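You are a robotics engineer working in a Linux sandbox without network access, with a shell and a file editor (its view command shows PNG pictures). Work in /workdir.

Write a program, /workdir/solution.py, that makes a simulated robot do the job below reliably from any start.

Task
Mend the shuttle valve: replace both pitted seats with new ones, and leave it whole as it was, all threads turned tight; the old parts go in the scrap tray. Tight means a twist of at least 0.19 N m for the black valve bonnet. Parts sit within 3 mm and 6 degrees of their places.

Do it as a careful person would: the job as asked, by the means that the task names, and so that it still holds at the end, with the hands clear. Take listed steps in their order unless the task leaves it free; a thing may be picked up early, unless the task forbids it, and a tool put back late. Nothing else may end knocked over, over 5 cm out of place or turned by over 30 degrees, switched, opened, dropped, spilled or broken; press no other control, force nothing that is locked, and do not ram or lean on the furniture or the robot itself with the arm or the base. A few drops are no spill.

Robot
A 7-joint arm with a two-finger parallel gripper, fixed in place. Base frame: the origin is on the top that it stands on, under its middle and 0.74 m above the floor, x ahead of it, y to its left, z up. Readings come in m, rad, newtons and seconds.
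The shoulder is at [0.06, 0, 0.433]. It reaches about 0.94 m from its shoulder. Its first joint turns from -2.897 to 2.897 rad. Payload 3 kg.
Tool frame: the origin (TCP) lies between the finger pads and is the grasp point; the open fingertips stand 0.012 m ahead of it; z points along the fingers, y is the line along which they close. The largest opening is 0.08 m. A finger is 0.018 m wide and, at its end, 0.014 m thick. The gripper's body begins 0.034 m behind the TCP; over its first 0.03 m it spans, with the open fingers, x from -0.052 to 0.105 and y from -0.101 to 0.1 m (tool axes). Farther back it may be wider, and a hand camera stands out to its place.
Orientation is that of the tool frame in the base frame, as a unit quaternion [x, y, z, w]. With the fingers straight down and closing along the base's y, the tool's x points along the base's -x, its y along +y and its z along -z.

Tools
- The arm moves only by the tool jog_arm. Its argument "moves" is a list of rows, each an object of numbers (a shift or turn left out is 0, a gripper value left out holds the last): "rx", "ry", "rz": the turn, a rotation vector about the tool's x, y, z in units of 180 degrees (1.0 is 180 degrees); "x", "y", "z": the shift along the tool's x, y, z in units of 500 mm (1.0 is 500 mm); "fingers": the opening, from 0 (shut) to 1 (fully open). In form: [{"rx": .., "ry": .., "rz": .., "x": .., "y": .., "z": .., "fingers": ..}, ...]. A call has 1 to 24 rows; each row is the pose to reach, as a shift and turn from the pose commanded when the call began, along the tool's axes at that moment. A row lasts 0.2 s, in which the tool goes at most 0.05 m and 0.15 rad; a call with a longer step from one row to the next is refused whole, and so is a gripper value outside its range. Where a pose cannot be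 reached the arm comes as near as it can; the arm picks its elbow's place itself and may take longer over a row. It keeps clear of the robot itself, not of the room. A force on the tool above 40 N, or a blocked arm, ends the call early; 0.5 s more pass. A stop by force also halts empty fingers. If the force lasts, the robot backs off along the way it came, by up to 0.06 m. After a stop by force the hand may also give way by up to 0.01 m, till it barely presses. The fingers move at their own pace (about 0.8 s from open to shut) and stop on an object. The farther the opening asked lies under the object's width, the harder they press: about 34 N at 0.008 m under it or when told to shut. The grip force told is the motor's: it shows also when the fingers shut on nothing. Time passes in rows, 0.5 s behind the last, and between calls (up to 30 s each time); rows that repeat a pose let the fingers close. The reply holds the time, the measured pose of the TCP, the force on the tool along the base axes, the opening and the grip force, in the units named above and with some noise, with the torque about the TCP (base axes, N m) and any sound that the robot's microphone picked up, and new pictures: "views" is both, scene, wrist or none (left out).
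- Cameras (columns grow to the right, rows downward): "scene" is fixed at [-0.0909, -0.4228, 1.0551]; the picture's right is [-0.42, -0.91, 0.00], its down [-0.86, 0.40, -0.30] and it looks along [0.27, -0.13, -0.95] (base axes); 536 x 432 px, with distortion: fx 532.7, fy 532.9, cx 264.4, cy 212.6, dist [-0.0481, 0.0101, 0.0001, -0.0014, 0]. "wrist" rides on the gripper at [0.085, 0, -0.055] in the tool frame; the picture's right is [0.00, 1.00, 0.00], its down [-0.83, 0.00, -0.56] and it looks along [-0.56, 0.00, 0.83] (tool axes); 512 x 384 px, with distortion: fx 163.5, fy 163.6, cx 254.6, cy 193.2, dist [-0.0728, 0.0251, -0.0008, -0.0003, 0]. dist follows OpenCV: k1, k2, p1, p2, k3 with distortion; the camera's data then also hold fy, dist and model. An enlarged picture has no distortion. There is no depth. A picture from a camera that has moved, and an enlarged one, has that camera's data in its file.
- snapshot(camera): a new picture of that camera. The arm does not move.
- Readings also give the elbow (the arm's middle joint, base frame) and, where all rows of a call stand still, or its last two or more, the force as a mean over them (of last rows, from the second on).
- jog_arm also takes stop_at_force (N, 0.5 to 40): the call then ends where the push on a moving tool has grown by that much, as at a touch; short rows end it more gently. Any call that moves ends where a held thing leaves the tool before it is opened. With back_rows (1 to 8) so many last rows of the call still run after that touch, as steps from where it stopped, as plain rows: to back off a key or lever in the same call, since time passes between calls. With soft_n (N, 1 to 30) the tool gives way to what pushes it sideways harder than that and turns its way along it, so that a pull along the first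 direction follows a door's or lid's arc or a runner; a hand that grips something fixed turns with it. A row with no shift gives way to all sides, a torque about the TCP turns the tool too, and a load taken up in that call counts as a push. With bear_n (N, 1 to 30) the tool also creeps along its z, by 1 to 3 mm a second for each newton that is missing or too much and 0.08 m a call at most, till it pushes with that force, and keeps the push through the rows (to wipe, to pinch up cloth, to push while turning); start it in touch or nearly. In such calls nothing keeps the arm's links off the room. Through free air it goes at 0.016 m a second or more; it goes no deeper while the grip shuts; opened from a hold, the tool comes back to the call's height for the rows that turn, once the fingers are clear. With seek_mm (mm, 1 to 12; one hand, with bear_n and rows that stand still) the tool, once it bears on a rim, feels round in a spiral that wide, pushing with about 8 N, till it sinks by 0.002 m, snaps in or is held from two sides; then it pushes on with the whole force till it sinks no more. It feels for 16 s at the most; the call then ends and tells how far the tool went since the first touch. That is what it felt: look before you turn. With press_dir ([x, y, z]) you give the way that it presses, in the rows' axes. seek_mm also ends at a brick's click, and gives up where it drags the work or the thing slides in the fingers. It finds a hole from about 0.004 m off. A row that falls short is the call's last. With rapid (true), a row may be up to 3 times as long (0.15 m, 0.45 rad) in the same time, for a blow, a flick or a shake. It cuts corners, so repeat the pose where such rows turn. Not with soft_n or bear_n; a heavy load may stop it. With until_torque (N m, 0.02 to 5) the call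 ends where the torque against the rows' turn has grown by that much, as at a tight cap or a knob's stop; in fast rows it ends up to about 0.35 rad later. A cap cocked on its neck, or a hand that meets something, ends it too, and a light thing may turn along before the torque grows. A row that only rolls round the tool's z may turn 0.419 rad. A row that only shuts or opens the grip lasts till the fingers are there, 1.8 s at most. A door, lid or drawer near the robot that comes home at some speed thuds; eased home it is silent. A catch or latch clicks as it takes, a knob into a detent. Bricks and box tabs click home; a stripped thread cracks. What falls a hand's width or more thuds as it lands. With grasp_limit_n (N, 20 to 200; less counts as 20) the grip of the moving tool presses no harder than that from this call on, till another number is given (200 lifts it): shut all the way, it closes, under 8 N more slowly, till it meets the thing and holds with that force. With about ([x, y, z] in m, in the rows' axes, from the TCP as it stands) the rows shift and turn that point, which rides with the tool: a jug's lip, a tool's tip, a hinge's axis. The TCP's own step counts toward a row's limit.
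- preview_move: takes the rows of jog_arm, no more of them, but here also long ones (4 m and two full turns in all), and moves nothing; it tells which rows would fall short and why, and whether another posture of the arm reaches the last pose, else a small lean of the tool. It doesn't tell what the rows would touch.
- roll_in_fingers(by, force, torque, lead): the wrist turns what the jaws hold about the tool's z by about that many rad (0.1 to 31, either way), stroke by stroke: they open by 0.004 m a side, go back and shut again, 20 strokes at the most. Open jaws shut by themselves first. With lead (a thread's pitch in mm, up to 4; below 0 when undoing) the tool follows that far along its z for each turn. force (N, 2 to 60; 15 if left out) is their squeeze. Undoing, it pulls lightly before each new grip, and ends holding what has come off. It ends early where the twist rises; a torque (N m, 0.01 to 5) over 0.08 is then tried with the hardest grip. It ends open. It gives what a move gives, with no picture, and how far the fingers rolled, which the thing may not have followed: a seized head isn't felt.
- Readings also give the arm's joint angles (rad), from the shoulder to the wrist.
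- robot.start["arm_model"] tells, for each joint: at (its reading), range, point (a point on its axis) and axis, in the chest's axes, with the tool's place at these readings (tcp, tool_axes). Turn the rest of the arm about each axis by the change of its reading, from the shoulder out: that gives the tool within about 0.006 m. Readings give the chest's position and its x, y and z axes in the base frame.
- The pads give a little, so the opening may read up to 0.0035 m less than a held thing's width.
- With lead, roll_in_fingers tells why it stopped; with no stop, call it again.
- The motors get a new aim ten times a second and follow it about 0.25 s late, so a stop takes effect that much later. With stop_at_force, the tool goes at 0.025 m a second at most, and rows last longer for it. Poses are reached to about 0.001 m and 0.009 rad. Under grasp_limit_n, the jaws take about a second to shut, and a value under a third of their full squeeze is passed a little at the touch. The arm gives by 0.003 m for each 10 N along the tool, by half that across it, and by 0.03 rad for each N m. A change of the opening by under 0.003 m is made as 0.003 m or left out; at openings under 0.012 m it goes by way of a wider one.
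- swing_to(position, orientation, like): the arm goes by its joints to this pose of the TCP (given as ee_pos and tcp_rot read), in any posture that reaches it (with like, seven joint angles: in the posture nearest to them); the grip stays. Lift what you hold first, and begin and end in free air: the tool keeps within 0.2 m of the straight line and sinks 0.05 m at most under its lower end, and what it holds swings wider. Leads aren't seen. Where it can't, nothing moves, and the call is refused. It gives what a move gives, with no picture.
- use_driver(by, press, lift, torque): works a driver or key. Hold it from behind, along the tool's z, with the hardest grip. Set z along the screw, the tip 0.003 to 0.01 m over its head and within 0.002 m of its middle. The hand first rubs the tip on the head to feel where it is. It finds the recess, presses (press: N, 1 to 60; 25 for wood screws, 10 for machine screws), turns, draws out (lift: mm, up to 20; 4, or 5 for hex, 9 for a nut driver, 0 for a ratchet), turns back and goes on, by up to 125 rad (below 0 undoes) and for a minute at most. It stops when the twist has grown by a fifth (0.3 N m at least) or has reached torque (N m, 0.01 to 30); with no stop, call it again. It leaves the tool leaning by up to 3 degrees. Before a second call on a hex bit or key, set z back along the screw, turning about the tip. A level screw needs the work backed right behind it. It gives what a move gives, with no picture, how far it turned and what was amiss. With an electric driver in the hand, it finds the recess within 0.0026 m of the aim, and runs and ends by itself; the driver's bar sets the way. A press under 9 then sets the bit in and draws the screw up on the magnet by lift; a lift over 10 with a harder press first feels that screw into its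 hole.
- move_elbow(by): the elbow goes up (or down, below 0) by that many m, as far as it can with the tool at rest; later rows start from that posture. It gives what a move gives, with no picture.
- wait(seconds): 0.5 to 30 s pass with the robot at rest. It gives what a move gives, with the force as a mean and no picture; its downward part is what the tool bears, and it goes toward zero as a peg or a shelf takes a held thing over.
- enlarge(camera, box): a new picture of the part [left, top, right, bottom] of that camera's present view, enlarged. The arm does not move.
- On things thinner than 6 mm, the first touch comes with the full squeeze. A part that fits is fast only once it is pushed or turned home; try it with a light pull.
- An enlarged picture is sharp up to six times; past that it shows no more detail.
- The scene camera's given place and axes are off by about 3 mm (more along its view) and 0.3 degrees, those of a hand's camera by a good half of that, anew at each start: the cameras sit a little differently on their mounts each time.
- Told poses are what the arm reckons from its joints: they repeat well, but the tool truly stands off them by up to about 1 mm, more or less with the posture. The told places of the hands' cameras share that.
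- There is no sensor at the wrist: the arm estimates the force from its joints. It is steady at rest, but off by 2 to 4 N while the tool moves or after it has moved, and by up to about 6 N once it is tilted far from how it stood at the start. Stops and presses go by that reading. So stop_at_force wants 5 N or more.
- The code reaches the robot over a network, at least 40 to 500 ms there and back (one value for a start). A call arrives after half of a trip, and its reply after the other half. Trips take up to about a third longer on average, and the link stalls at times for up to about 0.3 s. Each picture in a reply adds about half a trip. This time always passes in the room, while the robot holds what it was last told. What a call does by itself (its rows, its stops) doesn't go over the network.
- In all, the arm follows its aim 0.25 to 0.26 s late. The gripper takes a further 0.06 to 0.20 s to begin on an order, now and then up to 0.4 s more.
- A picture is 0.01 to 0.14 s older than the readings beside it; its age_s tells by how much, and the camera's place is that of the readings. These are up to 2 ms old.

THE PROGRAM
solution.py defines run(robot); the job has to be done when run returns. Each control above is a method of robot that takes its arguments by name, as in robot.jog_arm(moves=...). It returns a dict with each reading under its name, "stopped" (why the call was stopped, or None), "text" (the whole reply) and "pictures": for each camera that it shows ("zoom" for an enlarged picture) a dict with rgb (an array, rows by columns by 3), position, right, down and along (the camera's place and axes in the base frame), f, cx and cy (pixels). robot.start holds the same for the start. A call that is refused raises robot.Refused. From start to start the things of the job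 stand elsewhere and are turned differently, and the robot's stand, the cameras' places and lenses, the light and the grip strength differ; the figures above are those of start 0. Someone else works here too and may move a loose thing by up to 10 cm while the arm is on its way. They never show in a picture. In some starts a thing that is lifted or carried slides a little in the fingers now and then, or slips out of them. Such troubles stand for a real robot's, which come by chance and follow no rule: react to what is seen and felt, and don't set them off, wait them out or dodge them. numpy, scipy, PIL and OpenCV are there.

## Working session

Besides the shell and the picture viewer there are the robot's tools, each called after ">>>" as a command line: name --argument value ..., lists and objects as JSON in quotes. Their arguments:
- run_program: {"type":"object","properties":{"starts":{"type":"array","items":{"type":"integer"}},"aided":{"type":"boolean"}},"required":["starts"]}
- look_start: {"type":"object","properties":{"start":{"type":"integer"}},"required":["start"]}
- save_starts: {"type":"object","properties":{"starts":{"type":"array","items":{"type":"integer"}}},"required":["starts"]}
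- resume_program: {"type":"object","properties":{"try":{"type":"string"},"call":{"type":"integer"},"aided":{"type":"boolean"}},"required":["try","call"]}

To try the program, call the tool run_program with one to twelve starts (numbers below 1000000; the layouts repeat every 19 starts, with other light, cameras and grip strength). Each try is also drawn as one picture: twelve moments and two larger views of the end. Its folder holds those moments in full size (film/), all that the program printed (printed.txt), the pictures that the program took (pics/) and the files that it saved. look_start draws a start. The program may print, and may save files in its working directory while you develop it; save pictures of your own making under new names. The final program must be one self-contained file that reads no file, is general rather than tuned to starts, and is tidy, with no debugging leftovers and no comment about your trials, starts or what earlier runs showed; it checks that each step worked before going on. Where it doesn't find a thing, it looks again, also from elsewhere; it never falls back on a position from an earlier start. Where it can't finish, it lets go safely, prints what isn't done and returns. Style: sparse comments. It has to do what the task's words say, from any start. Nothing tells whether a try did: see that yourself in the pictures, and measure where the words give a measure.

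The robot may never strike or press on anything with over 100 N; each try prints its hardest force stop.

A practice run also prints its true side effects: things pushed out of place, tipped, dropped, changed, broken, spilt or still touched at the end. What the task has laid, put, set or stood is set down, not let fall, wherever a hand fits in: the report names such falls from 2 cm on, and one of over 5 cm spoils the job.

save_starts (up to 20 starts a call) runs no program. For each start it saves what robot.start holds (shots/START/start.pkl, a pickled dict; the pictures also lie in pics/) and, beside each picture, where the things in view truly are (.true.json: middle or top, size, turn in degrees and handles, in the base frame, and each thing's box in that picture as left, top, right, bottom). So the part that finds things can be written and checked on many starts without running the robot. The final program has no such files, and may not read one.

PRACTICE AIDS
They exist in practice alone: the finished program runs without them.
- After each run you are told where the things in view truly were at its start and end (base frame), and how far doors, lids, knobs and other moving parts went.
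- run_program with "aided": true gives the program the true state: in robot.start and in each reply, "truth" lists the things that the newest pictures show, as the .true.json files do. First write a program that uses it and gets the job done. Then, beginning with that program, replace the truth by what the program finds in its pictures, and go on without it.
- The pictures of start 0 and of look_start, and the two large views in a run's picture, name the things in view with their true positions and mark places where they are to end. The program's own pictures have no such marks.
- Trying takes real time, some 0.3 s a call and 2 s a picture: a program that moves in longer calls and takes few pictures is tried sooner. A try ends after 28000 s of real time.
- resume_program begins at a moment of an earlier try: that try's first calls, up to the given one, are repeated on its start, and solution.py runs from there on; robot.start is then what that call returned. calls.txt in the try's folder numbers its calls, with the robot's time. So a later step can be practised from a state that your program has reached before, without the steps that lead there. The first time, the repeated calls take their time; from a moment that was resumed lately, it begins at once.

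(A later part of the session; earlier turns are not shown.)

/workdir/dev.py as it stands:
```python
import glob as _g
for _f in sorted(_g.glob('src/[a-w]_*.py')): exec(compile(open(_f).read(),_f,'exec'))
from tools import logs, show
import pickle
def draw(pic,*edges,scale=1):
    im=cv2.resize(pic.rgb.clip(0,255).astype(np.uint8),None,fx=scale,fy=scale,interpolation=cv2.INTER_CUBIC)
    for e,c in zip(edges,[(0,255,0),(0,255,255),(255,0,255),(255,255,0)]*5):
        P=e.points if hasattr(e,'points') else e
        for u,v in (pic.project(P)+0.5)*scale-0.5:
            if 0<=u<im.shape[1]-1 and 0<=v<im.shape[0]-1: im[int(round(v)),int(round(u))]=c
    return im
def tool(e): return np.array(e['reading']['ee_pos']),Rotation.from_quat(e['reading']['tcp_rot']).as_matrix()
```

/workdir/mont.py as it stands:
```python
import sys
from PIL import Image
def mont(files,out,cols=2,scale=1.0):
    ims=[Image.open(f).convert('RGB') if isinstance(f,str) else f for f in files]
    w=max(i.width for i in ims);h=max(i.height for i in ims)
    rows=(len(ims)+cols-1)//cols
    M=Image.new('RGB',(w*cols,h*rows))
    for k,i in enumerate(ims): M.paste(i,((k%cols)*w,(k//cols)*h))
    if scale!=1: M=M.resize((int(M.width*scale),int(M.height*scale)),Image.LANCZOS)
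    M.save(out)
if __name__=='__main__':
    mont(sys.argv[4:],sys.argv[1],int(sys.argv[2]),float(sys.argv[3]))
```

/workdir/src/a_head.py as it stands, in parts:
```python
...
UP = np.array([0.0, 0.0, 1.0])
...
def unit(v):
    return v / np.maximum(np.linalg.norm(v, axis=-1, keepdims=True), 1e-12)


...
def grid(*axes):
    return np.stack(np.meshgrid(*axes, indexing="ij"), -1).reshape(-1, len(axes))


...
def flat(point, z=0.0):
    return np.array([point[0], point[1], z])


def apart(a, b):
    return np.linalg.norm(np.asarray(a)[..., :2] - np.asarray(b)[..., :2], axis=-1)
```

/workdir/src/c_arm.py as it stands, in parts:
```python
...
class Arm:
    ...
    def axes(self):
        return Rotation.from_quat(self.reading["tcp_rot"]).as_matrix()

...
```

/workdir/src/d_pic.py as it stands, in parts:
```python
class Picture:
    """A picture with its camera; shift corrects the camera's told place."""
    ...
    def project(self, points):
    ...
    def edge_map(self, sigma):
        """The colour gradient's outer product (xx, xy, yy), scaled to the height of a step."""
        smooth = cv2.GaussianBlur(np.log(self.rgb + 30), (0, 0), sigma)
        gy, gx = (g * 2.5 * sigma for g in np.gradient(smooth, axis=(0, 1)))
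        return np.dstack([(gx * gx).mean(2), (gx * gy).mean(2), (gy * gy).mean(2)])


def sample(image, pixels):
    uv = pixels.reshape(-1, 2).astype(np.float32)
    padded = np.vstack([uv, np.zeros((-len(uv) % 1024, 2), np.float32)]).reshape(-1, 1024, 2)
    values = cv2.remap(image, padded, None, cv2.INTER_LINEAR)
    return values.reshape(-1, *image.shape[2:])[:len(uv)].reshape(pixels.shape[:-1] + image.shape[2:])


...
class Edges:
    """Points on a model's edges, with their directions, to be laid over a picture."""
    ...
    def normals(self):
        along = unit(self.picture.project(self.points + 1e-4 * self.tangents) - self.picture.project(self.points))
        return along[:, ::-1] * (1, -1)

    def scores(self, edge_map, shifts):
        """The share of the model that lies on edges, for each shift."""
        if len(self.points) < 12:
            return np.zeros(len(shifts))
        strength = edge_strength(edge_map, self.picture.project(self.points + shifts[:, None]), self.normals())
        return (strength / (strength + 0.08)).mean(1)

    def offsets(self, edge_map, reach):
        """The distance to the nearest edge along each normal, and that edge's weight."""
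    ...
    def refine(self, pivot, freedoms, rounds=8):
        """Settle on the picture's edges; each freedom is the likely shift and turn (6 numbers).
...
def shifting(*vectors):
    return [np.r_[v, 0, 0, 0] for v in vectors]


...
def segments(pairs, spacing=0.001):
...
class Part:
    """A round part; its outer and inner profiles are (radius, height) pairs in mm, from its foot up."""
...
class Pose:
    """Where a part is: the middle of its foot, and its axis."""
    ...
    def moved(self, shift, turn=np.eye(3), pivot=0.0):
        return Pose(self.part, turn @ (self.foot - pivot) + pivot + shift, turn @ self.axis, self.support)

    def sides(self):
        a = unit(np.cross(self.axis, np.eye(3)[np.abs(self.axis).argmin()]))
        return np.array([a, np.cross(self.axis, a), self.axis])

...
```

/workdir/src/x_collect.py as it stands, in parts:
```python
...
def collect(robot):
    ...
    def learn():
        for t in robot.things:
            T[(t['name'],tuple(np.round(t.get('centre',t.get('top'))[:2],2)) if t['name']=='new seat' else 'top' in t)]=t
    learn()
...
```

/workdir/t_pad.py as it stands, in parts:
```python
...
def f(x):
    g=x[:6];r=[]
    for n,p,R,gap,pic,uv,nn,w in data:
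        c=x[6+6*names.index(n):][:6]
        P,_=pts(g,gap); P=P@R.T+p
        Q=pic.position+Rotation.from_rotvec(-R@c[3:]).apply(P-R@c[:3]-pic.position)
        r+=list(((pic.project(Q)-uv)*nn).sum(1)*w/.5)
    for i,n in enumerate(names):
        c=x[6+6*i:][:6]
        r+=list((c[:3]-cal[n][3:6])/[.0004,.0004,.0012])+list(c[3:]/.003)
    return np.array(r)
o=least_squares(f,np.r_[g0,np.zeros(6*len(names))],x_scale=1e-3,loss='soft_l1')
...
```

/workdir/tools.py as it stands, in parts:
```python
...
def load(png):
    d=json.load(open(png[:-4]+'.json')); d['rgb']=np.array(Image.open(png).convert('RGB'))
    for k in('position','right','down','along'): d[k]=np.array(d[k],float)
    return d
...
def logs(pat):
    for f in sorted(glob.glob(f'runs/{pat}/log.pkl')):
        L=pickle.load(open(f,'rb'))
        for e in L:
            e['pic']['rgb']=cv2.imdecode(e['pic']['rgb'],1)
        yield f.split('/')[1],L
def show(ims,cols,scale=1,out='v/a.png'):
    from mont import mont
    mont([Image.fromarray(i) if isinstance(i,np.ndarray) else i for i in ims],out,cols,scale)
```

View /workdir/v/a.png

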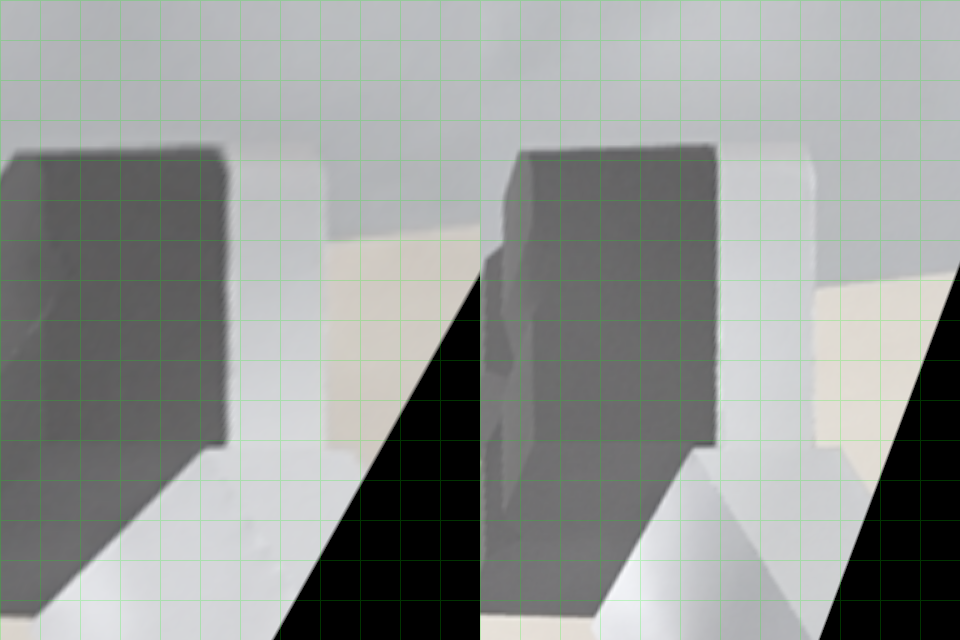

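```bash
cd /workdir && sed -i 's/^g0=.*/g0=np.array([.009,.0086,-.0064,-.007,.0076,.0076])/' t_pad.py && sed -i 's/r+=list((c\[:3\]-cal\[n\]\[3:6\])\/\[.0004,.0004,.0012\])+list(c\[3:\]\/.003)/r+=list((c[:3]-cal[n][3:6])\/[.0005,.0005,.0015])+list(c[3:]\/.002)/; s/,loss=.soft_l1.)/)/' t_pad.py && python t_pad.py
```

```text
013_start16 0.08 [-2.72  1.47  0.07] 0.95 [-0.02  0.62 -0.53] [-1.9  2.8 -0. ]
013_start16 0.04 [-4.65  1.45  1.38] 0.66 [-0.02  0.62 -0.53] [-1.9  2.8 -0. ]
013_start6 0.08 [-2.37 -2.62 -0.14] 0.93 [-0.44 -3.74 -0.63] [-0.1  3.   0.3]
013_start6 0.04 [-4.23 -2.52  1.07] 0.72 [-0.44 -3.74 -0.63] [-0.1  3.   0.3]
015_start0 0.08 [-1.47 -1.88  2.76] 0.98 [ 0.   -0.76  1.57] [-0.7  5.   0. ]
015_start0 0.04 [-3.53 -1.85  3.78] 0.72 [ 0.   -0.76  1.57] [-0.7  5.   0. ]
015_start1 0.08 [-1.89  0.74 -0.72] 0.97 [-0.65  0.53 -1.52] [-0.8  3.1 -0. ]
015_start1 0.04 [-3.72  1.03  0.23] 0.73 [-0.65  0.53 -1.52] [-0.8  3.1 -0. ]
015_start2 0.08 [-2.65  1.68 -1.92] 0.97 [-1.39  1.38 -2.79] [ 1.5  2.8 -0.2]
015_start2 0.04 [-4.57  1.9  -0.8 ] 0.72 [-1.39  1.38 -2.79] [ 1.5  2.8 -0.2]
015_start3 0.08 [ 0.36  1.6  -2.19] 0.97 [ 1.09  0.78 -2.47] [-0.7  2.4  0.1]
015_start3 0.04 [-1.7   1.58 -0.27] 0.74 [ 1.09  0.78 -2.47] [-0.7  2.4  0.1]
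015_start4 0.08 [-0.1  -0.21  1.23] 0.89 [ 1.08 -0.95  0.3 ] [1.2 1.3 0.1]
015_start4 0.04 [-2.08 -0.14  1.97] 0.72 [ 1.08 -0.95  0.3 ] [1.2 1.3 0.1]
015_start5 0.08 [-2.9   0.29 -1.49] 0.95 [-0.07  0.53 -2.27] [ 0.9  4.4 -0.2]
015_start5 0.04 [-2.97 -0.48 -1.19] 0.72 [-0.07  0.53 -2.27] [ 0.9  4.4 -0.2]
015_start7 0.08 [-0.86  1.35 -0.5 ] 0.96 [ 1.13  0.4  -1.81] [-0.6  6.4 -0.1]
015_start7 0.04 [-2.83  1.44  0.62] 0.72 [ 1.13  0.4  -1.81] [-0.6  6.4 -0.1]
015_start8 0.08 [-3.26  0.52  1.72] 0.9 [-1.42 -0.27  0.79] [3.5 2.9 0. ]
015_start8 0.04 [-5.32  0.58  2.96] 0.71 [-1.42 -0.27  0.79] [3.5 2.9 0. ]
[ 7.84 10.23 -5.53 -8.5   9.46  9.46] 0.37853443173682294
013_start16 [-0.98  1.26 -0.66 -3.81  0.16 -0.12] [-0.02  0.62 -0.53 -1.89  2.82 -0.05]
013_start6 [-0.67 -2.82 -0.94 -0.62  0.94 -0.3 ] [-0.44 -3.74 -0.63 -0.14  2.99  0.31]
015_start0 [ 0.17 -1.8   1.96  0.39  0.69  0.88] [ 0.   -0.76  1.57 -0.74  4.98  0.02]
015_start1 [-0.05  1.86 -1.53  3.07 -1.25  7.56] [-0.65  0.53 -1.52 -0.78  3.08 -0.03]
015_start2 [-1.05  2.57 -2.87  3.53  1.    4.83] [-1.39  1.38 -2.79  1.54  2.84 -0.15]
015_start3 [ 2.23  1.55 -2.87 -1.32 -1.51  0.07] [ 1.09  0.78 -2.47 -0.71  2.41  0.1 ]
015_start4 [ 1.61 -0.05  0.07  1.53  1.32  0.87] [ 1.08 -0.95  0.3   1.15  1.25  0.07]
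015_start5 [-1.14  0.22 -2.15 -0.2  -0.52 -0.5 ] [-0.07  0.53 -2.27  0.87  4.39 -0.18]
015_start7 [ 0.87  1.64 -1.42 -1.6   0.73  3.19] [ 1.13  0.4  -1.81 -0.64  6.35 -0.1 ]
015_start8 [-1.67  0.56  1.04 -0.66  0.52  0.74] [-1.42 -0.27  0.79  3.51  2.94  0.  ]
```

```bash
cd /workdir && cat > t1.py <<'E'
from dev import *
cal=pickle.load(open('cal.pkl','rb'))
def peak(t,prof):
    g=ndimage.gaussian_filter1d(prof,4,order=1); i=np.argmax(g); return t[i]*1e3
for n,L in logs('01[35]_start*'):
    row=[]
    for e in [e for e in L if e['tag']=='fingers']:
        p,R=tool(e); pic=Picture(e['pic'],R@cal[n][3:6]); h=round(e['reading']['finger_gap'],2)/2
        g=pic.rgb.mean(2); rot=Rotation.from_rotvec(-R@cal[n][6:]*1).as_matrix()
        def S(P): 
            P=P@R.T+p
            return sample(g,pic.project((P-pic.position)@rot.T+pic.position))
        o=[]
        for s in(-1,1):
            t=np.arange(.004,.011,.00002); Y,Z=np.meshgrid(t,np.linspace(-.004,.006,30)); o.append(peak(t,S(np.stack([Y*0+.009,s*(Y+h),Z],-1)).mean(0)))
        for s in(-1,1):
            t=np.arange(.005,.012,.00002); Z,Y=np.meshgrid(t,np.linspace(.002,.005,30)); o.append(peak(t,S(np.stack([Y*0+.009,s*(Y+h),Z],-1)).mean(0)))
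        for s in(-1,1):
            t=np.arange(-.004,-.013,-.00002); X,Y=np.meshgrid(t,np.linspace(.002,.005,30)); o.append(peak(t,S(np.stack([X,s*(Y+h),X*0-.0064],-1)).mean(0)))
        row.append(np.round(o,2).tolist())
    if row: print(n[4:],*row)
E
python t1.py
```

```text
start16 [10.22, 8.74, 10.6, 10.9, -4.82, -4.48] [10.2, 8.7, 10.38, 10.52, -5.24, -10.18]
start6 [10.0, 7.94, 10.12, 10.16, -5.4, -5.38] [10.16, 8.08, 9.88, 10.02, -5.68, -5.84]
start0 [7.58, 9.94, 9.24, 9.38, -6.78, -6.66] [7.88, 10.24, 9.32, 9.42, -6.78, -6.66]
start1 [8.74, 8.4, 9.04, 9.24, -6.68, -6.46] [9.34, 8.4, 9.18, 9.34, -6.52, -6.38]
start2 [8.9, 8.12, 9.12, 9.22, -6.92, -6.78] [9.52, 8.24, 9.1, 9.32, -6.64, -6.54]
start3 [9.0, 7.42, 9.06, 9.4, -5.96, -6.22] [9.52, 7.94, 9.08, 9.18, -6.3, -6.6]
start4 [9.2, 7.64, 8.86, 8.96, -7.1, -7.44] [9.66, 8.02, 8.98, 9.24, -6.76, -6.74]
start5 [9.4, 9.84, 10.68, 10.92, -4.62, -4.6] [9.28, 9.78, 10.64, 10.72, -5.0, -12.38]
start7 [10.0, 8.24, 9.58, 10.12, -6.2, -5.96] [10.26, 8.24, 9.64, 10.0, -6.1, -5.86]
start8 [9.92, 8.0, 9.22, 9.9, -6.76, -6.1] [10.2, 8.2, 9.32, 9.68, -6.72, -6.56]
```

```bash
cd /workdir && sed -i 's/^g0=.*/g0=np.array([.0085,.0098,-.0055,-.0085,.0092,.0092])/' t_pad.py && sed -i 's/    return np.array(r)/    return np.r_[r,(g[0]+g[3])\/1e-5]/; s/\[.0005,.0005,.0015\]/[.001,.001,.0012]/' t_pad.py && python t_pad.py
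```

```text
013_start16 0.08 [-0.73  1.49 -0.77] 0.95 [-0.02  0.62 -0.53] [-1.9  2.8 -0. ]
013_start16 0.04 [-0.95  1.48 -0.52] 0.94 [-0.02  0.62 -0.53] [-1.9  2.8 -0. ]
013_start6 0.08 [-0.37 -2.74 -1.1 ] 0.98 [-0.44 -3.74 -0.63] [-0.1  3.   0.3]
013_start6 0.04 [-0.53 -2.72 -0.8 ] 0.99 [-0.44 -3.74 -0.63] [-0.1  3.   0.3]
015_start0 0.08 [ 0.54 -1.91  1.9 ] 0.99 [ 0.   -0.76  1.57] [-0.7  5.   0. ]
015_start0 0.04 [ 0.19 -1.91  2.06] 0.99 [ 0.   -0.76  1.57] [-0.7  5.   0. ]
015_start1 0.08 [ 0.1   0.76 -1.73] 0.99 [-0.65  0.53 -1.52] [-0.8  3.1 -0. ]
015_start1 0.04 [ 0.01  1.04 -1.7 ] 0.91 [-0.65  0.53 -1.52] [-0.8  3.1 -0. ]
015_start2 0.08 [-0.69  1.72 -2.95] 0.99 [-1.39  1.38 -2.79] [ 1.5  2.8 -0.2]
015_start2 0.04 [-0.87  1.96 -2.8 ] 0.99 [-1.39  1.38 -2.79] [ 1.5  2.8 -0.2]
015_start3 0.08 [ 2.41  1.62 -3.26] 0.95 [ 1.09  0.78 -2.47] [-0.7  2.4  0.1]
015_start3 0.04 [ 2.11  1.62 -2.92] 0.93 [ 1.09  0.78 -2.47] [-0.7  2.4  0.1]
015_start4 0.08 [ 1.94 -0.25  0.31] 0.9 [ 1.08 -0.95  0.3 ] [1.2 1.3 0.1]
015_start4 0.04 [ 1.68 -0.21  0.12] 0.94 [ 1.08 -0.95  0.3 ] [1.2 1.3 0.1]
015_start5 0.08 [-0.9   0.29 -2.49] 0.97 [-0.07  0.53 -2.27] [ 0.9  4.4 -0.2]
015_start5 0.04 [-1.13  0.26 -2.05] 0.97 [-0.07  0.53 -2.27] [ 0.9  4.4 -0.2]
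015_start7 0.08 [ 1.18  1.35 -1.51] 0.98 [ 1.13  0.4  -1.81] [-0.6  6.4 -0.1]
015_start7 0.04 [ 0.92  1.47 -1.34] 0.97 [ 1.13  0.4  -1.81] [-0.6  6.4 -0.1]
015_start8 0.08 [-1.3   0.5   0.82] 0.91 [-1.42 -0.27  0.79] [3.5 2.9 0. ]
015_start8 0.04 [-1.68  0.53  1.21] 0.95 [-1.42 -0.27  0.79] [3.5 2.9 0. ]
[ 8.24 10.18 -5.43 -8.24  9.44  9.44] 0.3839046035229349
013_start16 [-0.7   1.39 -0.77 -2.85  1.62  0.74] [-0.02  0.62 -0.53 -1.89  2.82 -0.05]
013_start6 [-0.28 -2.75 -0.92 -0.45  0.7   0.27] [-0.44 -3.74 -0.63 -0.14  2.99  0.31]
015_start0 [ 0.56 -1.86  1.98 -0.16  0.53  0.75] [ 0.   -0.76  1.57 -0.74  4.98  0.02]
015_start1 [ 0.42  1.87 -1.44  2.91 -2.53  7.86] [-0.65  0.53 -1.52 -0.78  3.08 -0.03]
015_start2 [-0.64  2.69 -2.86  4.19  0.75  5.82] [-1.39  1.38 -2.79  1.54  2.84 -0.15]
015_start3 [ 2.64  1.67 -2.8  -0.75 -2.27  0.93] [ 1.09  0.78 -2.47 -0.71  2.41  0.1 ]
015_start4 [ 2.02 -0.01  0.16  1.59  0.42  1.37] [ 1.08 -0.95  0.3   1.15  1.25  0.07]
015_start5 [-0.88  0.24 -2.29  0.19  1.27 -0.5 ] [-0.07  0.53 -2.27  0.87  4.39 -0.18]
015_start7 [ 1.23  1.79 -1.43 -0.77  0.94  4.23] [ 1.13  0.4  -1.81 -0.64  6.35 -0.1 ]
015_start8 [-1.35  0.58  1.01 -1.22  1.33  1.32] [-1.42 -0.27  0.79  3.51  2.94  0.  ]
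```

```bash
cd /workdir
cat > src/e_eye.py <<'E'
def pad_edges(gap):
    """The outline of the dark finger pads, in the tool frame."""
    x, front, back, half = 0.00825, 0.01015, -0.00545, gap / 2
    lines = []
    for s in (-1, 1):
        inner, outer, side = s * (half + 0.002), s * (half + 0.0075), s * (half + 0.00945)
        lines += [((x, inner, front), (x, outer, front)), ((-x, inner, back), (-x, outer, back)),
                  ((x, side, front - 0.002), (x, side, back + 0.002))]
    return segments(lines, 0.0005)


def camera_shift(picture, position, axes, gap):
    """How far the hand's camera sits off its told place, and how surely the pads tell that."""
    points, tangents = pad_edges(gap)
    edges = Edges(picture, points @ axes.T + position, tangents @ axes.T)
    steps = np.arange(-0.006, 0.0061, 0.0006)
    shifts = grid(steps, steps, steps)
    coarse = shifts[edges.scores(picture.edge_map(2), shifts).argmax()]
    edges.points = edges.points + coarse
    fine, _, support = edges.refine(position, shifting(*np.eye(3) * 0.003))
    return -(coarse + fine) @ axes, support
E
cat >> dev.py <<'E'
def runs(pat='01[35]_start*'):
    for n,L in logs(pat):
        f=[e for e in L if e['tag']=='fingers']
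        if not f: continue
        sh=np.mean([camera_shift(Picture(e['pic']),*tool(e),e['reading']['finger_gap'])[0] for e in f],0)
        for e in L: e['P']=Picture(e['pic'],tool(e)[1]@sh if e['cam']=='wrist' else 0.0)
        yield n,L
E
cat > t1.py <<'E'
from dev import *
SEAT=Part('seat',[(11,0),(12,1),(12,21),(11,22)],[(7,0),(5.5,1.5),(5.5,20.5),(7,22)])
ims=[]
for n,L in runs():
    for e in [e for e in L if e['tag']=='seat'][:1]:
        p,R=tool(e); pic=e['P']
        t=min([t for t in e['truth'] if t['name']=='new seat'] ,key=lambda t:apart(t['centre'],p),default=None)
        if t is None or apart(t['centre'],p)>.02: continue
        ps=Pose(SEAT,flat(t['centre'])); E=ps.edges(pic)
        sh=grid(np.arange(-4,4.1,.4),np.arange(-4,4.1,.4),[0])/1000
        ps=ps.moved(sh[E.scores(pic.edge_map(2),sh).argmax()]); E=ps.edges(pic)
        d,_,sup=E.refine(ps.foot,shifting(*np.eye(3)*.002)); ps=ps.moved(d)
        print(n,((ps.foot-flat(t['centre']))*1e3).round(2),round(sup,2))
        c=pic.project(ps.middle).astype(int)*2
        for im in (draw(pic,scale=2),draw(pic,E,scale=2)): ims.append(im[max(c[1]-220,0):c[1]+220,c[0]-190:c[0]+190])
show(ims[:8],4)
E
python t1.py
```

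```text
013_start16 [ 0.76  1.29 -0.46] 0.67
013_start6 [ 0.44 -0.06 -0.91] 0.56
015_start0 [-0.38 -0.36 -1.09] 0.74
015_start1 [-0.39  0.09 -0.82] 0.63
015_start2 [-0.86 -0.42 -1.55] 0.69
015_start3 [-0.57 -0.09 -0.83] 0.64
015_start4 [ 0.52 -0.2  -1.62] 0.64
015_start5 [ 1.24  1.15 -1.16] 0.64
015_start7 [-3.26  0.5  -1.02] 0.72
015_start8 [ 0.87 -0.4  -1.24] 0.63
```

View /workdir/v/a.png

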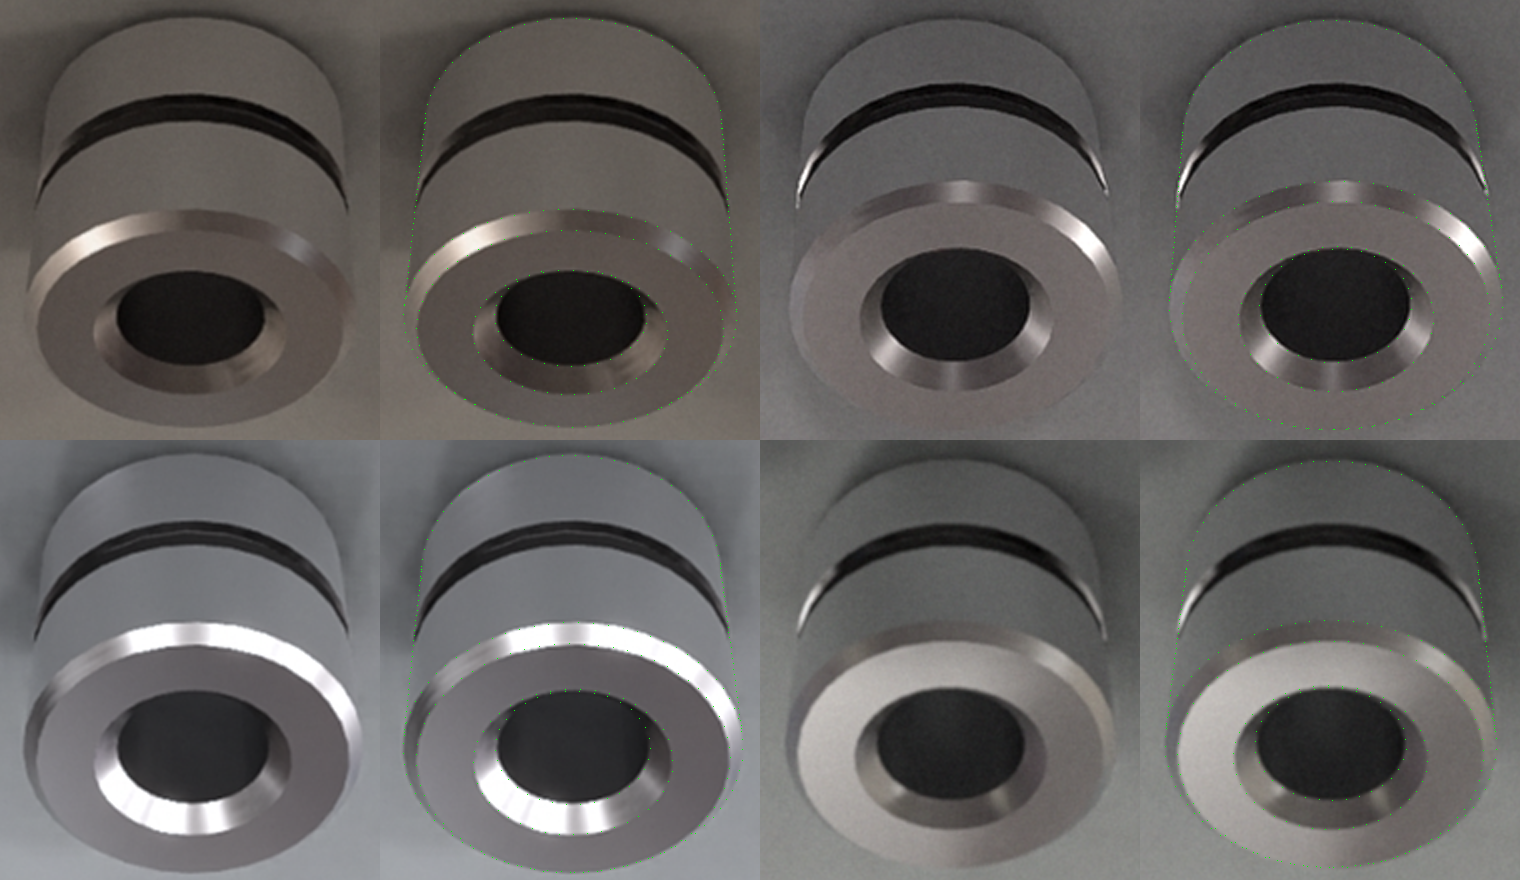

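```bash
cd /workdir && cat > t1.py <<'E'
from dev import *
from scipy.optimize import least_squares
SEAT=Part('seat',[(11,0),(12,1),(12,21),(11,22)],[(7,0),(5.5,1.5),(5.5,20.5),(7,22)],[(12,10),(12,12)])
obs=[];k=0
for n,L in runs():
    S=[e for e in L if e['tag'] in('seat','seat_high')]
    for a,b in zip(S[::2],S[1::2]):
        p,R=tool(b)
        t=min([t for t in b['truth'] if t['name']=='new seat'] ,key=lambda t:apart(t['centre'],p),default=None)
        if t is None or apart(t['centre'],p)>.02: continue
        out=[]
        for e in(a,b):
            pic=e['P']; ps=Pose(SEAT,flat(t['centre'])); E=ps.edges(pic)
            sh=grid(np.arange(-4,4.1,.4),np.arange(-4,4.1,.4),[0])/1000
            ps=ps.moved(sh[E.scores(pic.edge_map(2),sh).argmax()]); E=ps.edges(pic)
            d,_,sup=E.refine(ps.foot,shifting(*np.eye(3)*.002)); ps=ps.moved(d)
            off,w=E.offsets(pic.edge_map(1.2),4)
            loc=E.points-ps.foot; rz=np.c_[np.hypot(loc[:,0],loc[:,1]),loc[:,2]]
            dist=np.linalg.norm(rz[:,None]-SEAT.circles,axis=2); idx=dist.argmin(1); idx[np.abs(E.tangents[:,2])>.5]=-1
            obs.append((k,pic,unit(loc*[1,1,0]),rz,idx,pic.project(E.points)+off[:,None]*E.normals(),E.normals(),w,ps.foot,R))
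            out.append(((ps.foot-flat(t['centre']))@R*1e3).round(1).tolist())
        print(n,out); k+=1
C0=SEAT.circles.copy(); nc=len(C0)
def f(x):
    C=C0+x[:2*nc].reshape(-1,2); r=[x[:2*nc]/.002,[x[7]/1e-6]]
    for i,pic,sp,rz,idx,uv,nn,w,foot,R in obs:
        q=np.where(idx[:,None]>=0,C[idx],np.c_[np.full(len(idx),C[2,0]),rz[:,1]])
        P=obs[2*i+1][8]+x[2*nc+3*i:][:3]+sp*q[:,:1]+UP*q[:,1:]
        r.append(((pic.project(P)-uv)*nn).sum(1)*w/.5)
    return np.concatenate(r)
o=least_squares(f,np.zeros(2*nc+3*k),x_scale=1e-3,loss='cauchy')
print(((C0+o.x[:2*nc].reshape(-1,2))*1e3).round(2).tolist())
print([round((obs[2*i+1][8][2]+o.x[2*nc+3*i+2])*1e3,1) for i in range(k)])
E
python t1.py
```

```text
013_start16 [[-1.4, -0.4, 1.4], [-1.4, -0.5, 0.7]]
013_start16 [[-1.4, 0.8, 1.3], [-1.6, 1.2, 1.3]]
013_start6 [[-0.5, 0.5, 1.2], [-0.4, 0.2, 0.9]]
013_start6 [[-0.3, 1.0, 1.4], [-0.5, 1.2, 0.6]]
015_start0 [[-0.3, 0.3, 1.4], [-0.5, 0.3, 1.2]]
015_start0 [[-1.1, 0.6, 1.5], [-1.5, 0.4, 1.1]]
015_start1 [[0.1, 0.1, 1.1], [-0.2, 0.3, 0.8]]
015_start1 [[0.6, -0.1, 1.0], [0.2, 0.1, 0.9]]
015_start2 [[0.6, 0.6, 2.0], [0.4, 0.9, 1.6]]
015_start2 [[0.3, 1.2, 1.6], [-0.1, 1.4, 1.7]]
015_start3 [[-0.3, -0.2, 1.4], [-0.6, -0.2, 0.9]]
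015_start3 [[1.6, 0.8, 1.1], [1.3, 0.8, 0.8]]
015_start4 [[-0.0, 0.6, 1.6], [-0.6, 0.2, 1.7]]
015_start4 [[-0.7, 1.7, 2.1], [-0.9, 1.6, 1.4]]
015_start5 [[-1.3, 0.8, 1.6], [-1.3, 1.2, 1.2]]
015_start5 [[-1.7, -0.1, 1.3], [-1.7, -0.0, 1.0]]
015_start7 [[-2.9, 1.5, 1.6], [-2.9, 1.7, 1.1]]
015_start7 [[-0.6, -0.2, 1.6], [-0.5, -0.0, 1.1]]
015_start8 [[-0.9, 0.6, 1.3], [-0.9, 0.3, 1.3]]
015_start8 [[-1.9, 1.7, 2.0], [-1.8, 1.7, 1.3]]
[[11.0, 0.0], [11.82, 0.91], [11.83, 20.83], [10.87, 22.0], [7.0, 0.0], [6.04, 0.1], [5.34, 20.33], [6.83, 22.03], [11.7, 9.32], [11.75, 12.14]]
[np.float64(0.2), np.float64(-0.6), np.float64(-0.4), np.float64(0.3), np.float64(-0.2), np.float64(0.2), np.float64(0.3), np.float64(0.2), np.float64(-0.5), np.float64(-0.6), np.float64(0.3), np.float64(0.3), np.float64(-0.6), np.float64(-0.3), np.float64(-0.5), np.float64(-0.4), np.float64(-0.2), np.float64(-0.5), np.float64(-0.6), np.float64(-0.5)]
```

```bash
cd /workdir && ls runs/006_start2/pics runs/008_start2/pics runs/009_start2/pics | grep -v json | tr '\n' ' '; python mont.py v/a.png 4 0.75 $(ls runs/008_start2/pics/*zoom.png runs/009_start2/pics/*zoom.png | head -16)
```

```text
runs/006_start2/pics: 054_zoom.png 056_zoom.png  runs/008_start2/pics: 069_zoom.png 073_zoom.png 078_zoom.png 086_zoom.png 101_zoom.png 108_zoom.png 109_zoom.png 113_zoom.png  runs/009_start2/pics: 123_zoom.png 131_zoom.png 140_zoom.png 156_zoom.png 172_zoom.png 188_zoom.png 202_zoom.png 206_zoom.png 
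```

View /workdir/v/a.png

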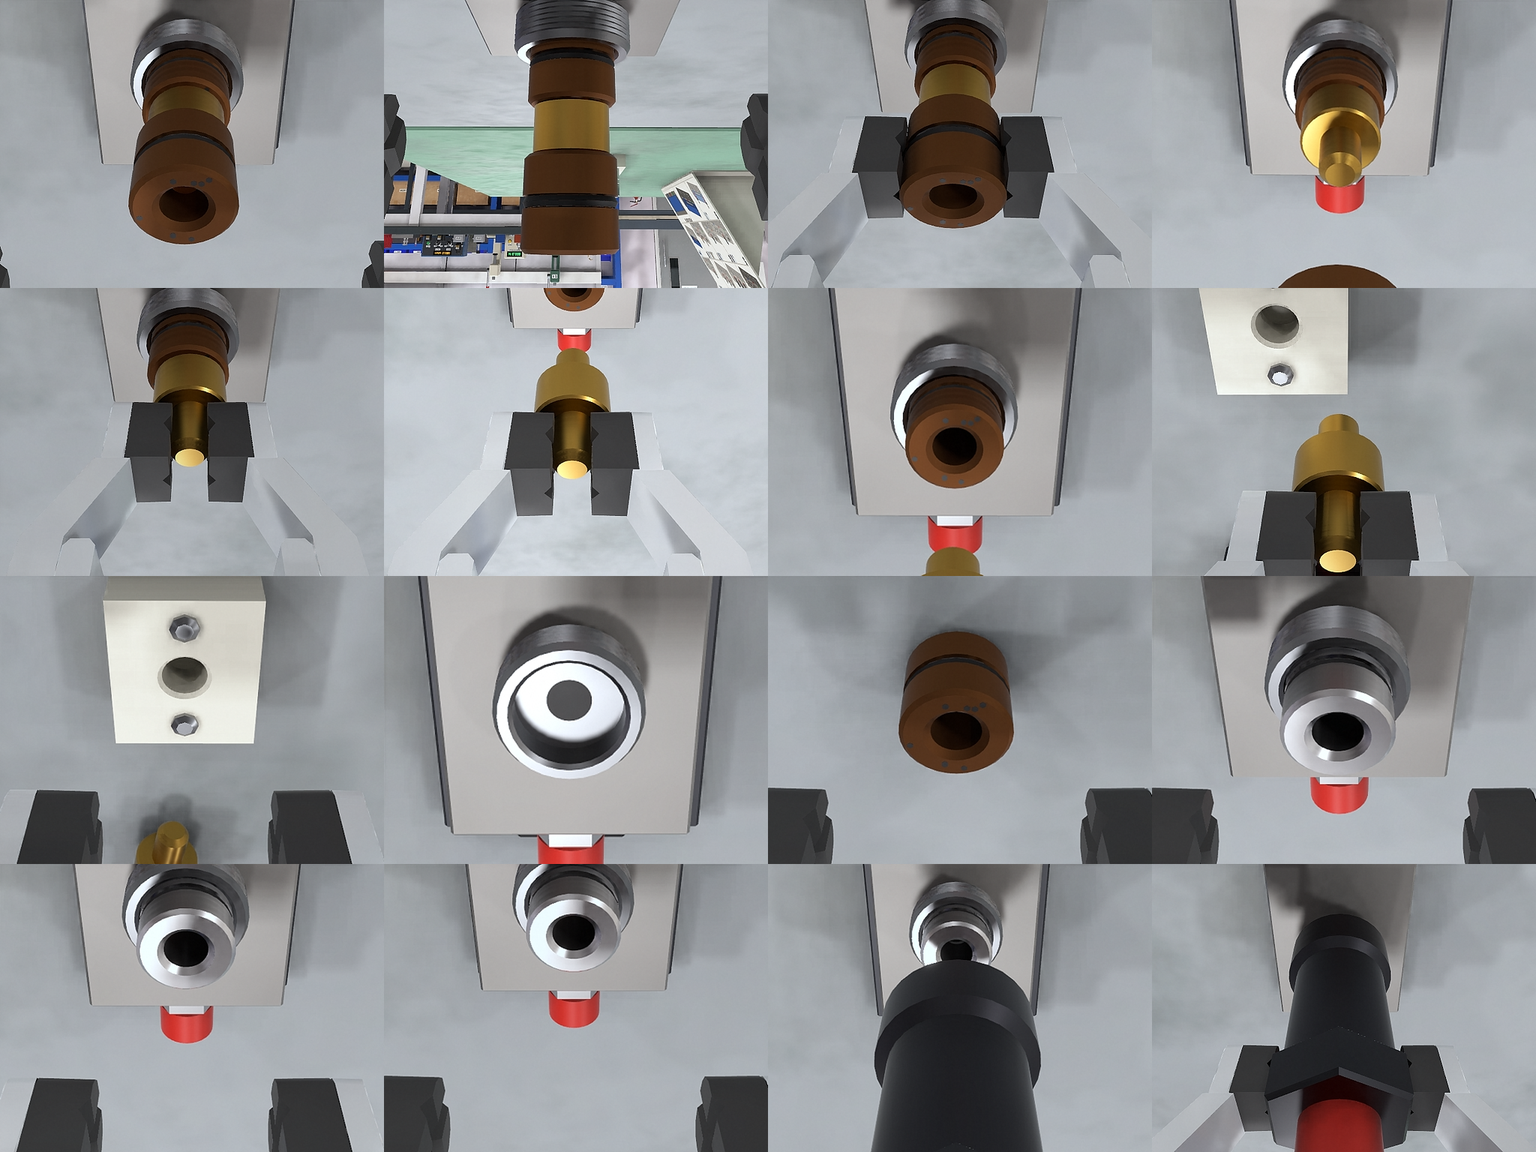

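```bash
cd /workdir && cat > t_prof.py <<'E'
from dev import *
from tools import load
SH=np.array([-0.78,1.84,-2.87])/1e3
def old(f):
    d=load(f); r=unit(flat(d['right'])); R=np.stack([np.cross(r,-UP),r,-UP],1)
    pic=Picture(d,R@SH); return pic, d['position']-R@[.085,0,-.055], R
def section(pic,foot,half=.024,z0=0,z1=.06,px=.0001):
    side=unit(np.cross(UP,pic.position-foot))
    A,Z=np.meshgrid(np.arange(-half,half,px),np.arange(z1,z0,-px))
    im=sample(pic.rgb,pic.project(flat(foot)+A[...,None]*side+Z[...,None]*UP)); im=(255*(im.clip(0,255)/255)**.6).astype(np.uint8); o=im.copy()
    for k in range(0,2000,50):
        cv2.line(o,(0,k),(2000,k),(0,255,0))
    for k in range(-8,9): cv2.line(o,(int(half/px)+50*k,0),(int(half/px)+50*k,2000),(0,255,0))
    return cv2.addWeighted(im,.8,o,.2,0)
def place(pic,ps,screens=(),r=4,fz=.0005):
    E=ps.edges(pic,screens); sh=grid(np.arange(-r,r+.1,.4),np.arange(-r,r+.1,.4),[0])/1000
    ps=ps.moved(sh[E.scores(pic.edge_map(2),sh).argmax()]); E=ps.edges(pic,screens)
    d,_,sup=E.refine(ps.foot,shifting(*np.diag([.002,.002,fz]))); ps=ps.moved(d); ps.support=sup
    return ps,E
SEAT=Part('seat',[(10.85,0),(11.85,1),(11.85,20.9),(10.85,22)],[(6.85,0),(5.35,1.6),(5.35,20.4),(6.85,22)],[(11.75,9.4),(11.75,12.2)])
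if __name__=='__main__':
    NECK=Part('neck',[(16,0),(16,11),(15,12)],[(12.5,4),(12.5,11),(13.5,12)])
    SHUT=Part('shuttle',[(3,0),(4.5,2),(4.5,13),(9,13),(10,14),(10,25),(9,26),(4.5,26),(4.5,37),(3,39)])
    pic,p,R=old('runs/008_start2/pics/069_zoom.png'); ps,E=place(pic,Pose(SEAT,flat(p,.093))); print(p,ps.foot,ps.support); V=ps.foot
    ims=[draw(pic,E,scale=1.5)]
    pic,p,R=old('runs/008_start2/pics/073_zoom.png'); print(p); ims.append(section(pic,V,z0=.05,z1=.12))
    pic,p,R=old('runs/008_start2/pics/086_zoom.png'); ps,E=place(pic,Pose(SHUT,flat(V,.067))); print(p,ps.foot,ps.support); ims.append(draw(pic,E,scale=1.5))
    pic,p,R=old('runs/009_start2/pics/131_zoom.png'); ps,E=place(pic,Pose(NECK,flat(V,.054))); print(p,ps.foot,ps.support); ims.append(draw(pic,E,scale=1.5))
    show(ims,2)
E
python t_prof.py
```

```text
[0.63909995 0.1945065  0.1401    ] [0.63894118 0.19408642 0.09260236] 0.8324221284482491
[0.58299969 0.1942295  0.0523    ]
[0.63919876 0.19365899 0.1598    ] [0.63912716 0.19440539 0.067165  ] 0.45805184952621036
[0.63839986 0.194147   0.1685    ] [0.63878777 0.19394316 0.05390557] 0.34678005445289817
```

View /workdir/v/a.png

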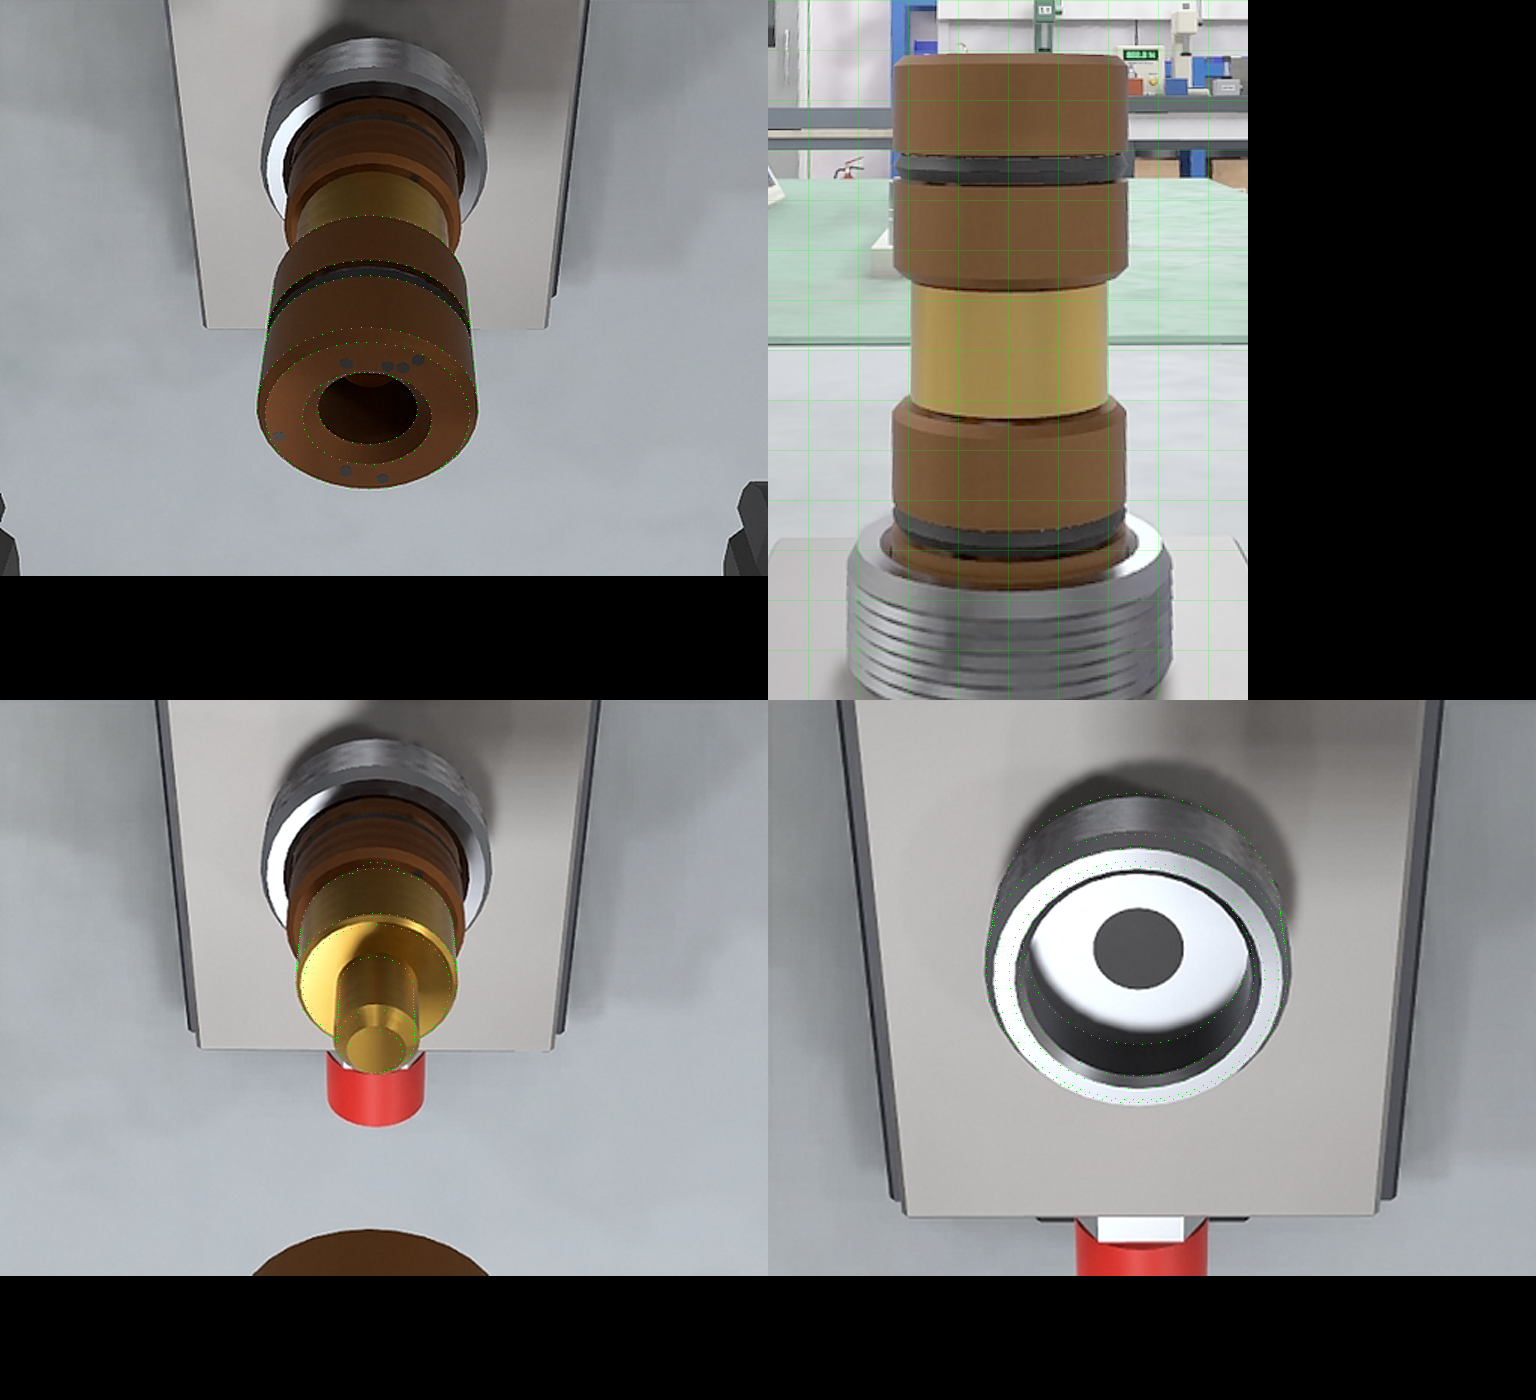

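```bash
cd /workdir && cat > t_prof2.py <<'E'
from t_prof import *
from scipy.optimize import least_squares
def tune(part,views,fixed=(),rounds=3,sig=.001,free=(.0003,.0003,.0003)):
    no,ni=len(part.outer),len(part.inner)
    for it in range(rounds):
        obs=[]
        for pic,ps,scr in views:
            ps.part=part; E=ps.edges(pic,scr); off,w=E.offsets(pic.edge_map(1.2),6-1.5*it)
            loc=(E.points-ps.foot)@ps.sides().T; rz=np.c_[np.hypot(loc[:,0],loc[:,1]),loc[:,2]]
            idx=np.linalg.norm(rz[:,None]-part.circles,axis=2).argmin(1); fl=np.abs(E.tangents@ps.axis)>.5
            obs.append((pic,ps,unit(loc*[1,1,0])@ps.sides(),rz,idx,fl,pic.project(E.points)+off[:,None]*E.normals(),E.normals(),w))
        C0=part.circles.copy(); nc=len(C0)
        same=[(i,i+1) for i in range(nc-1) if C0[i,0]==C0[i+1,0] and i+1 not in(no,no+ni)]
        def f(x):
            C=C0+x[:2*nc].reshape(-1,2); r=[x[:2*nc]/sig,[(C[i,0]-C[j,0])/1e-6 for i,j in same],[x[2*i+1]/1e-6 for i in fixed]]
            for k,(pic,ps,sp,rz,idx,fl,uv,nn,w) in enumerate(obs):
                d=x[2*nc+3*k:][:3]; z=np.where(fl,rz[:,1],C[idx,1])
                P=ps.foot+d+sp*C[idx,:1]+ps.axis*z[:,None]
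                r+=[((pic.project(P)-uv)*nn).sum(1)*w/.7,3*d/free]
            return np.concatenate(r)
        o=least_squares(f,np.zeros(2*nc+3*len(obs)),x_scale=1e-3,loss='cauchy')
        C=((C0+o.x[:2*nc].reshape(-1,2))*1e3).round(1)
        for i,j in same: C[j,0]=C[i,0]
        part=Part(part.name,C[:no],C[no:no+ni],C[no+ni:])
    print(part.name,C[:no].tolist(),C[no:no+ni].tolist(),C[no+ni:].tolist(),(o.x[2*nc:]*1e3).round(1))
    ims=[]
    for k,(pic,ps,scr) in enumerate(views):
        ps=Pose(part,ps.foot+o.x[2*nc+3*k:][:3],ps.axis); E=ps.edges(pic,scr); sup=E.refine(ps.foot,shifting(*np.eye(3)*1e-4))[2]; print(' sup',round(sup,2))
        c=pic.project(ps.middle).astype(int)*2; a,b=max(c[1]-220,0),max(c[0]-190,0)
        ims.append(draw(pic,E,scale=2)[a:a+440,b:b+380])
    return part,ims
if __name__=='__main__':
    V=np.array([0.63894,0.19409,-.0003])
    NECK=Part('neck',[(16.2,0),(16.2,10.5),(15.2,12)],[(12.6,2.5),(12.6,10.5),(13.3,12)],[(5,2.6)])
    SHUT=Part('shuttle',[(3,0),(4.5,2),(4.5,13),(9,13),(9.8,13.8),(9.8,25.2),(9,26),(4.5,26),(4.5,36.5),(3,39)])
    o=lambda f:old('runs/%s_zoom.png'%f)[0]
    _,a=tune(NECK,[(o('009_start2/pics/131'),Pose(NECK,V+.054*UP),[]),(o('008_start2/pics/109'),Pose(NECK,V+.054*UP),[Pose(SEAT,V+.058*UP)]),(o('009_start2/pics/156'),Pose(NECK,V+.054*UP),[Pose(SEAT,V+.058*UP)])])
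    _,b=tune(SHUT,[(o('008_start2/pics/086'),Pose(SHUT,V+.067*UP),[Pose(SEAT,V+.058*UP)])])
    HOLE=Part('hole',[(30,0),(30,16)],[(5.5,0),(5.5,15),(6.5,16)])
    pic,p,R=old('runs/009_start2/pics/123_zoom.png'); print(p)
    BON=Part('bonnet',[(20,0),(20,15),(17,19),(17,63)])
    pic,p,R=old('runs/009_start2/pics/206_zoom.png'); print(p)
    _,c=tune(BON,[(pic,Pose(BON,V+.054*UP),[])],fixed=[0,3],sig=.003)
    show(a+b+c,3)
E
python t_prof2.py
```

```text
neck [[16.3, 1.9], [16.3, 10.7], [15.2, 12.7]] [[12.3, 0.7], [12.3, 11.1], [13.0, 12.8]] [[4.9, 4.9]] [-0.2 -0.   0.3  0.1  0.2  0.   0.   0.1 -0.1]
 sup 0.8
 sup 0.81
 sup 0.72
shuttle [[3.0, 0.0], [4.5, 2.0], [4.5, 13.0], [9.0, 13.0], [10.0, 14.3], [10.0, 26.0], [9.5, 27.0], [4.9, 26.5], [4.9, 37.3], [3.3, 39.4]] [] [] [0.  0.4 0. ]
 sup 0.84
[0.45489939 0.184123   0.0718    ]
[0.63899997 0.1935765  0.1277    ]
bonnet [[19.9, 0.0], [19.9, 12.2], [16.8, 17.3], [16.8, 63.0]] [] [] [0.  0.2 0. ]
 sup 0.45
```

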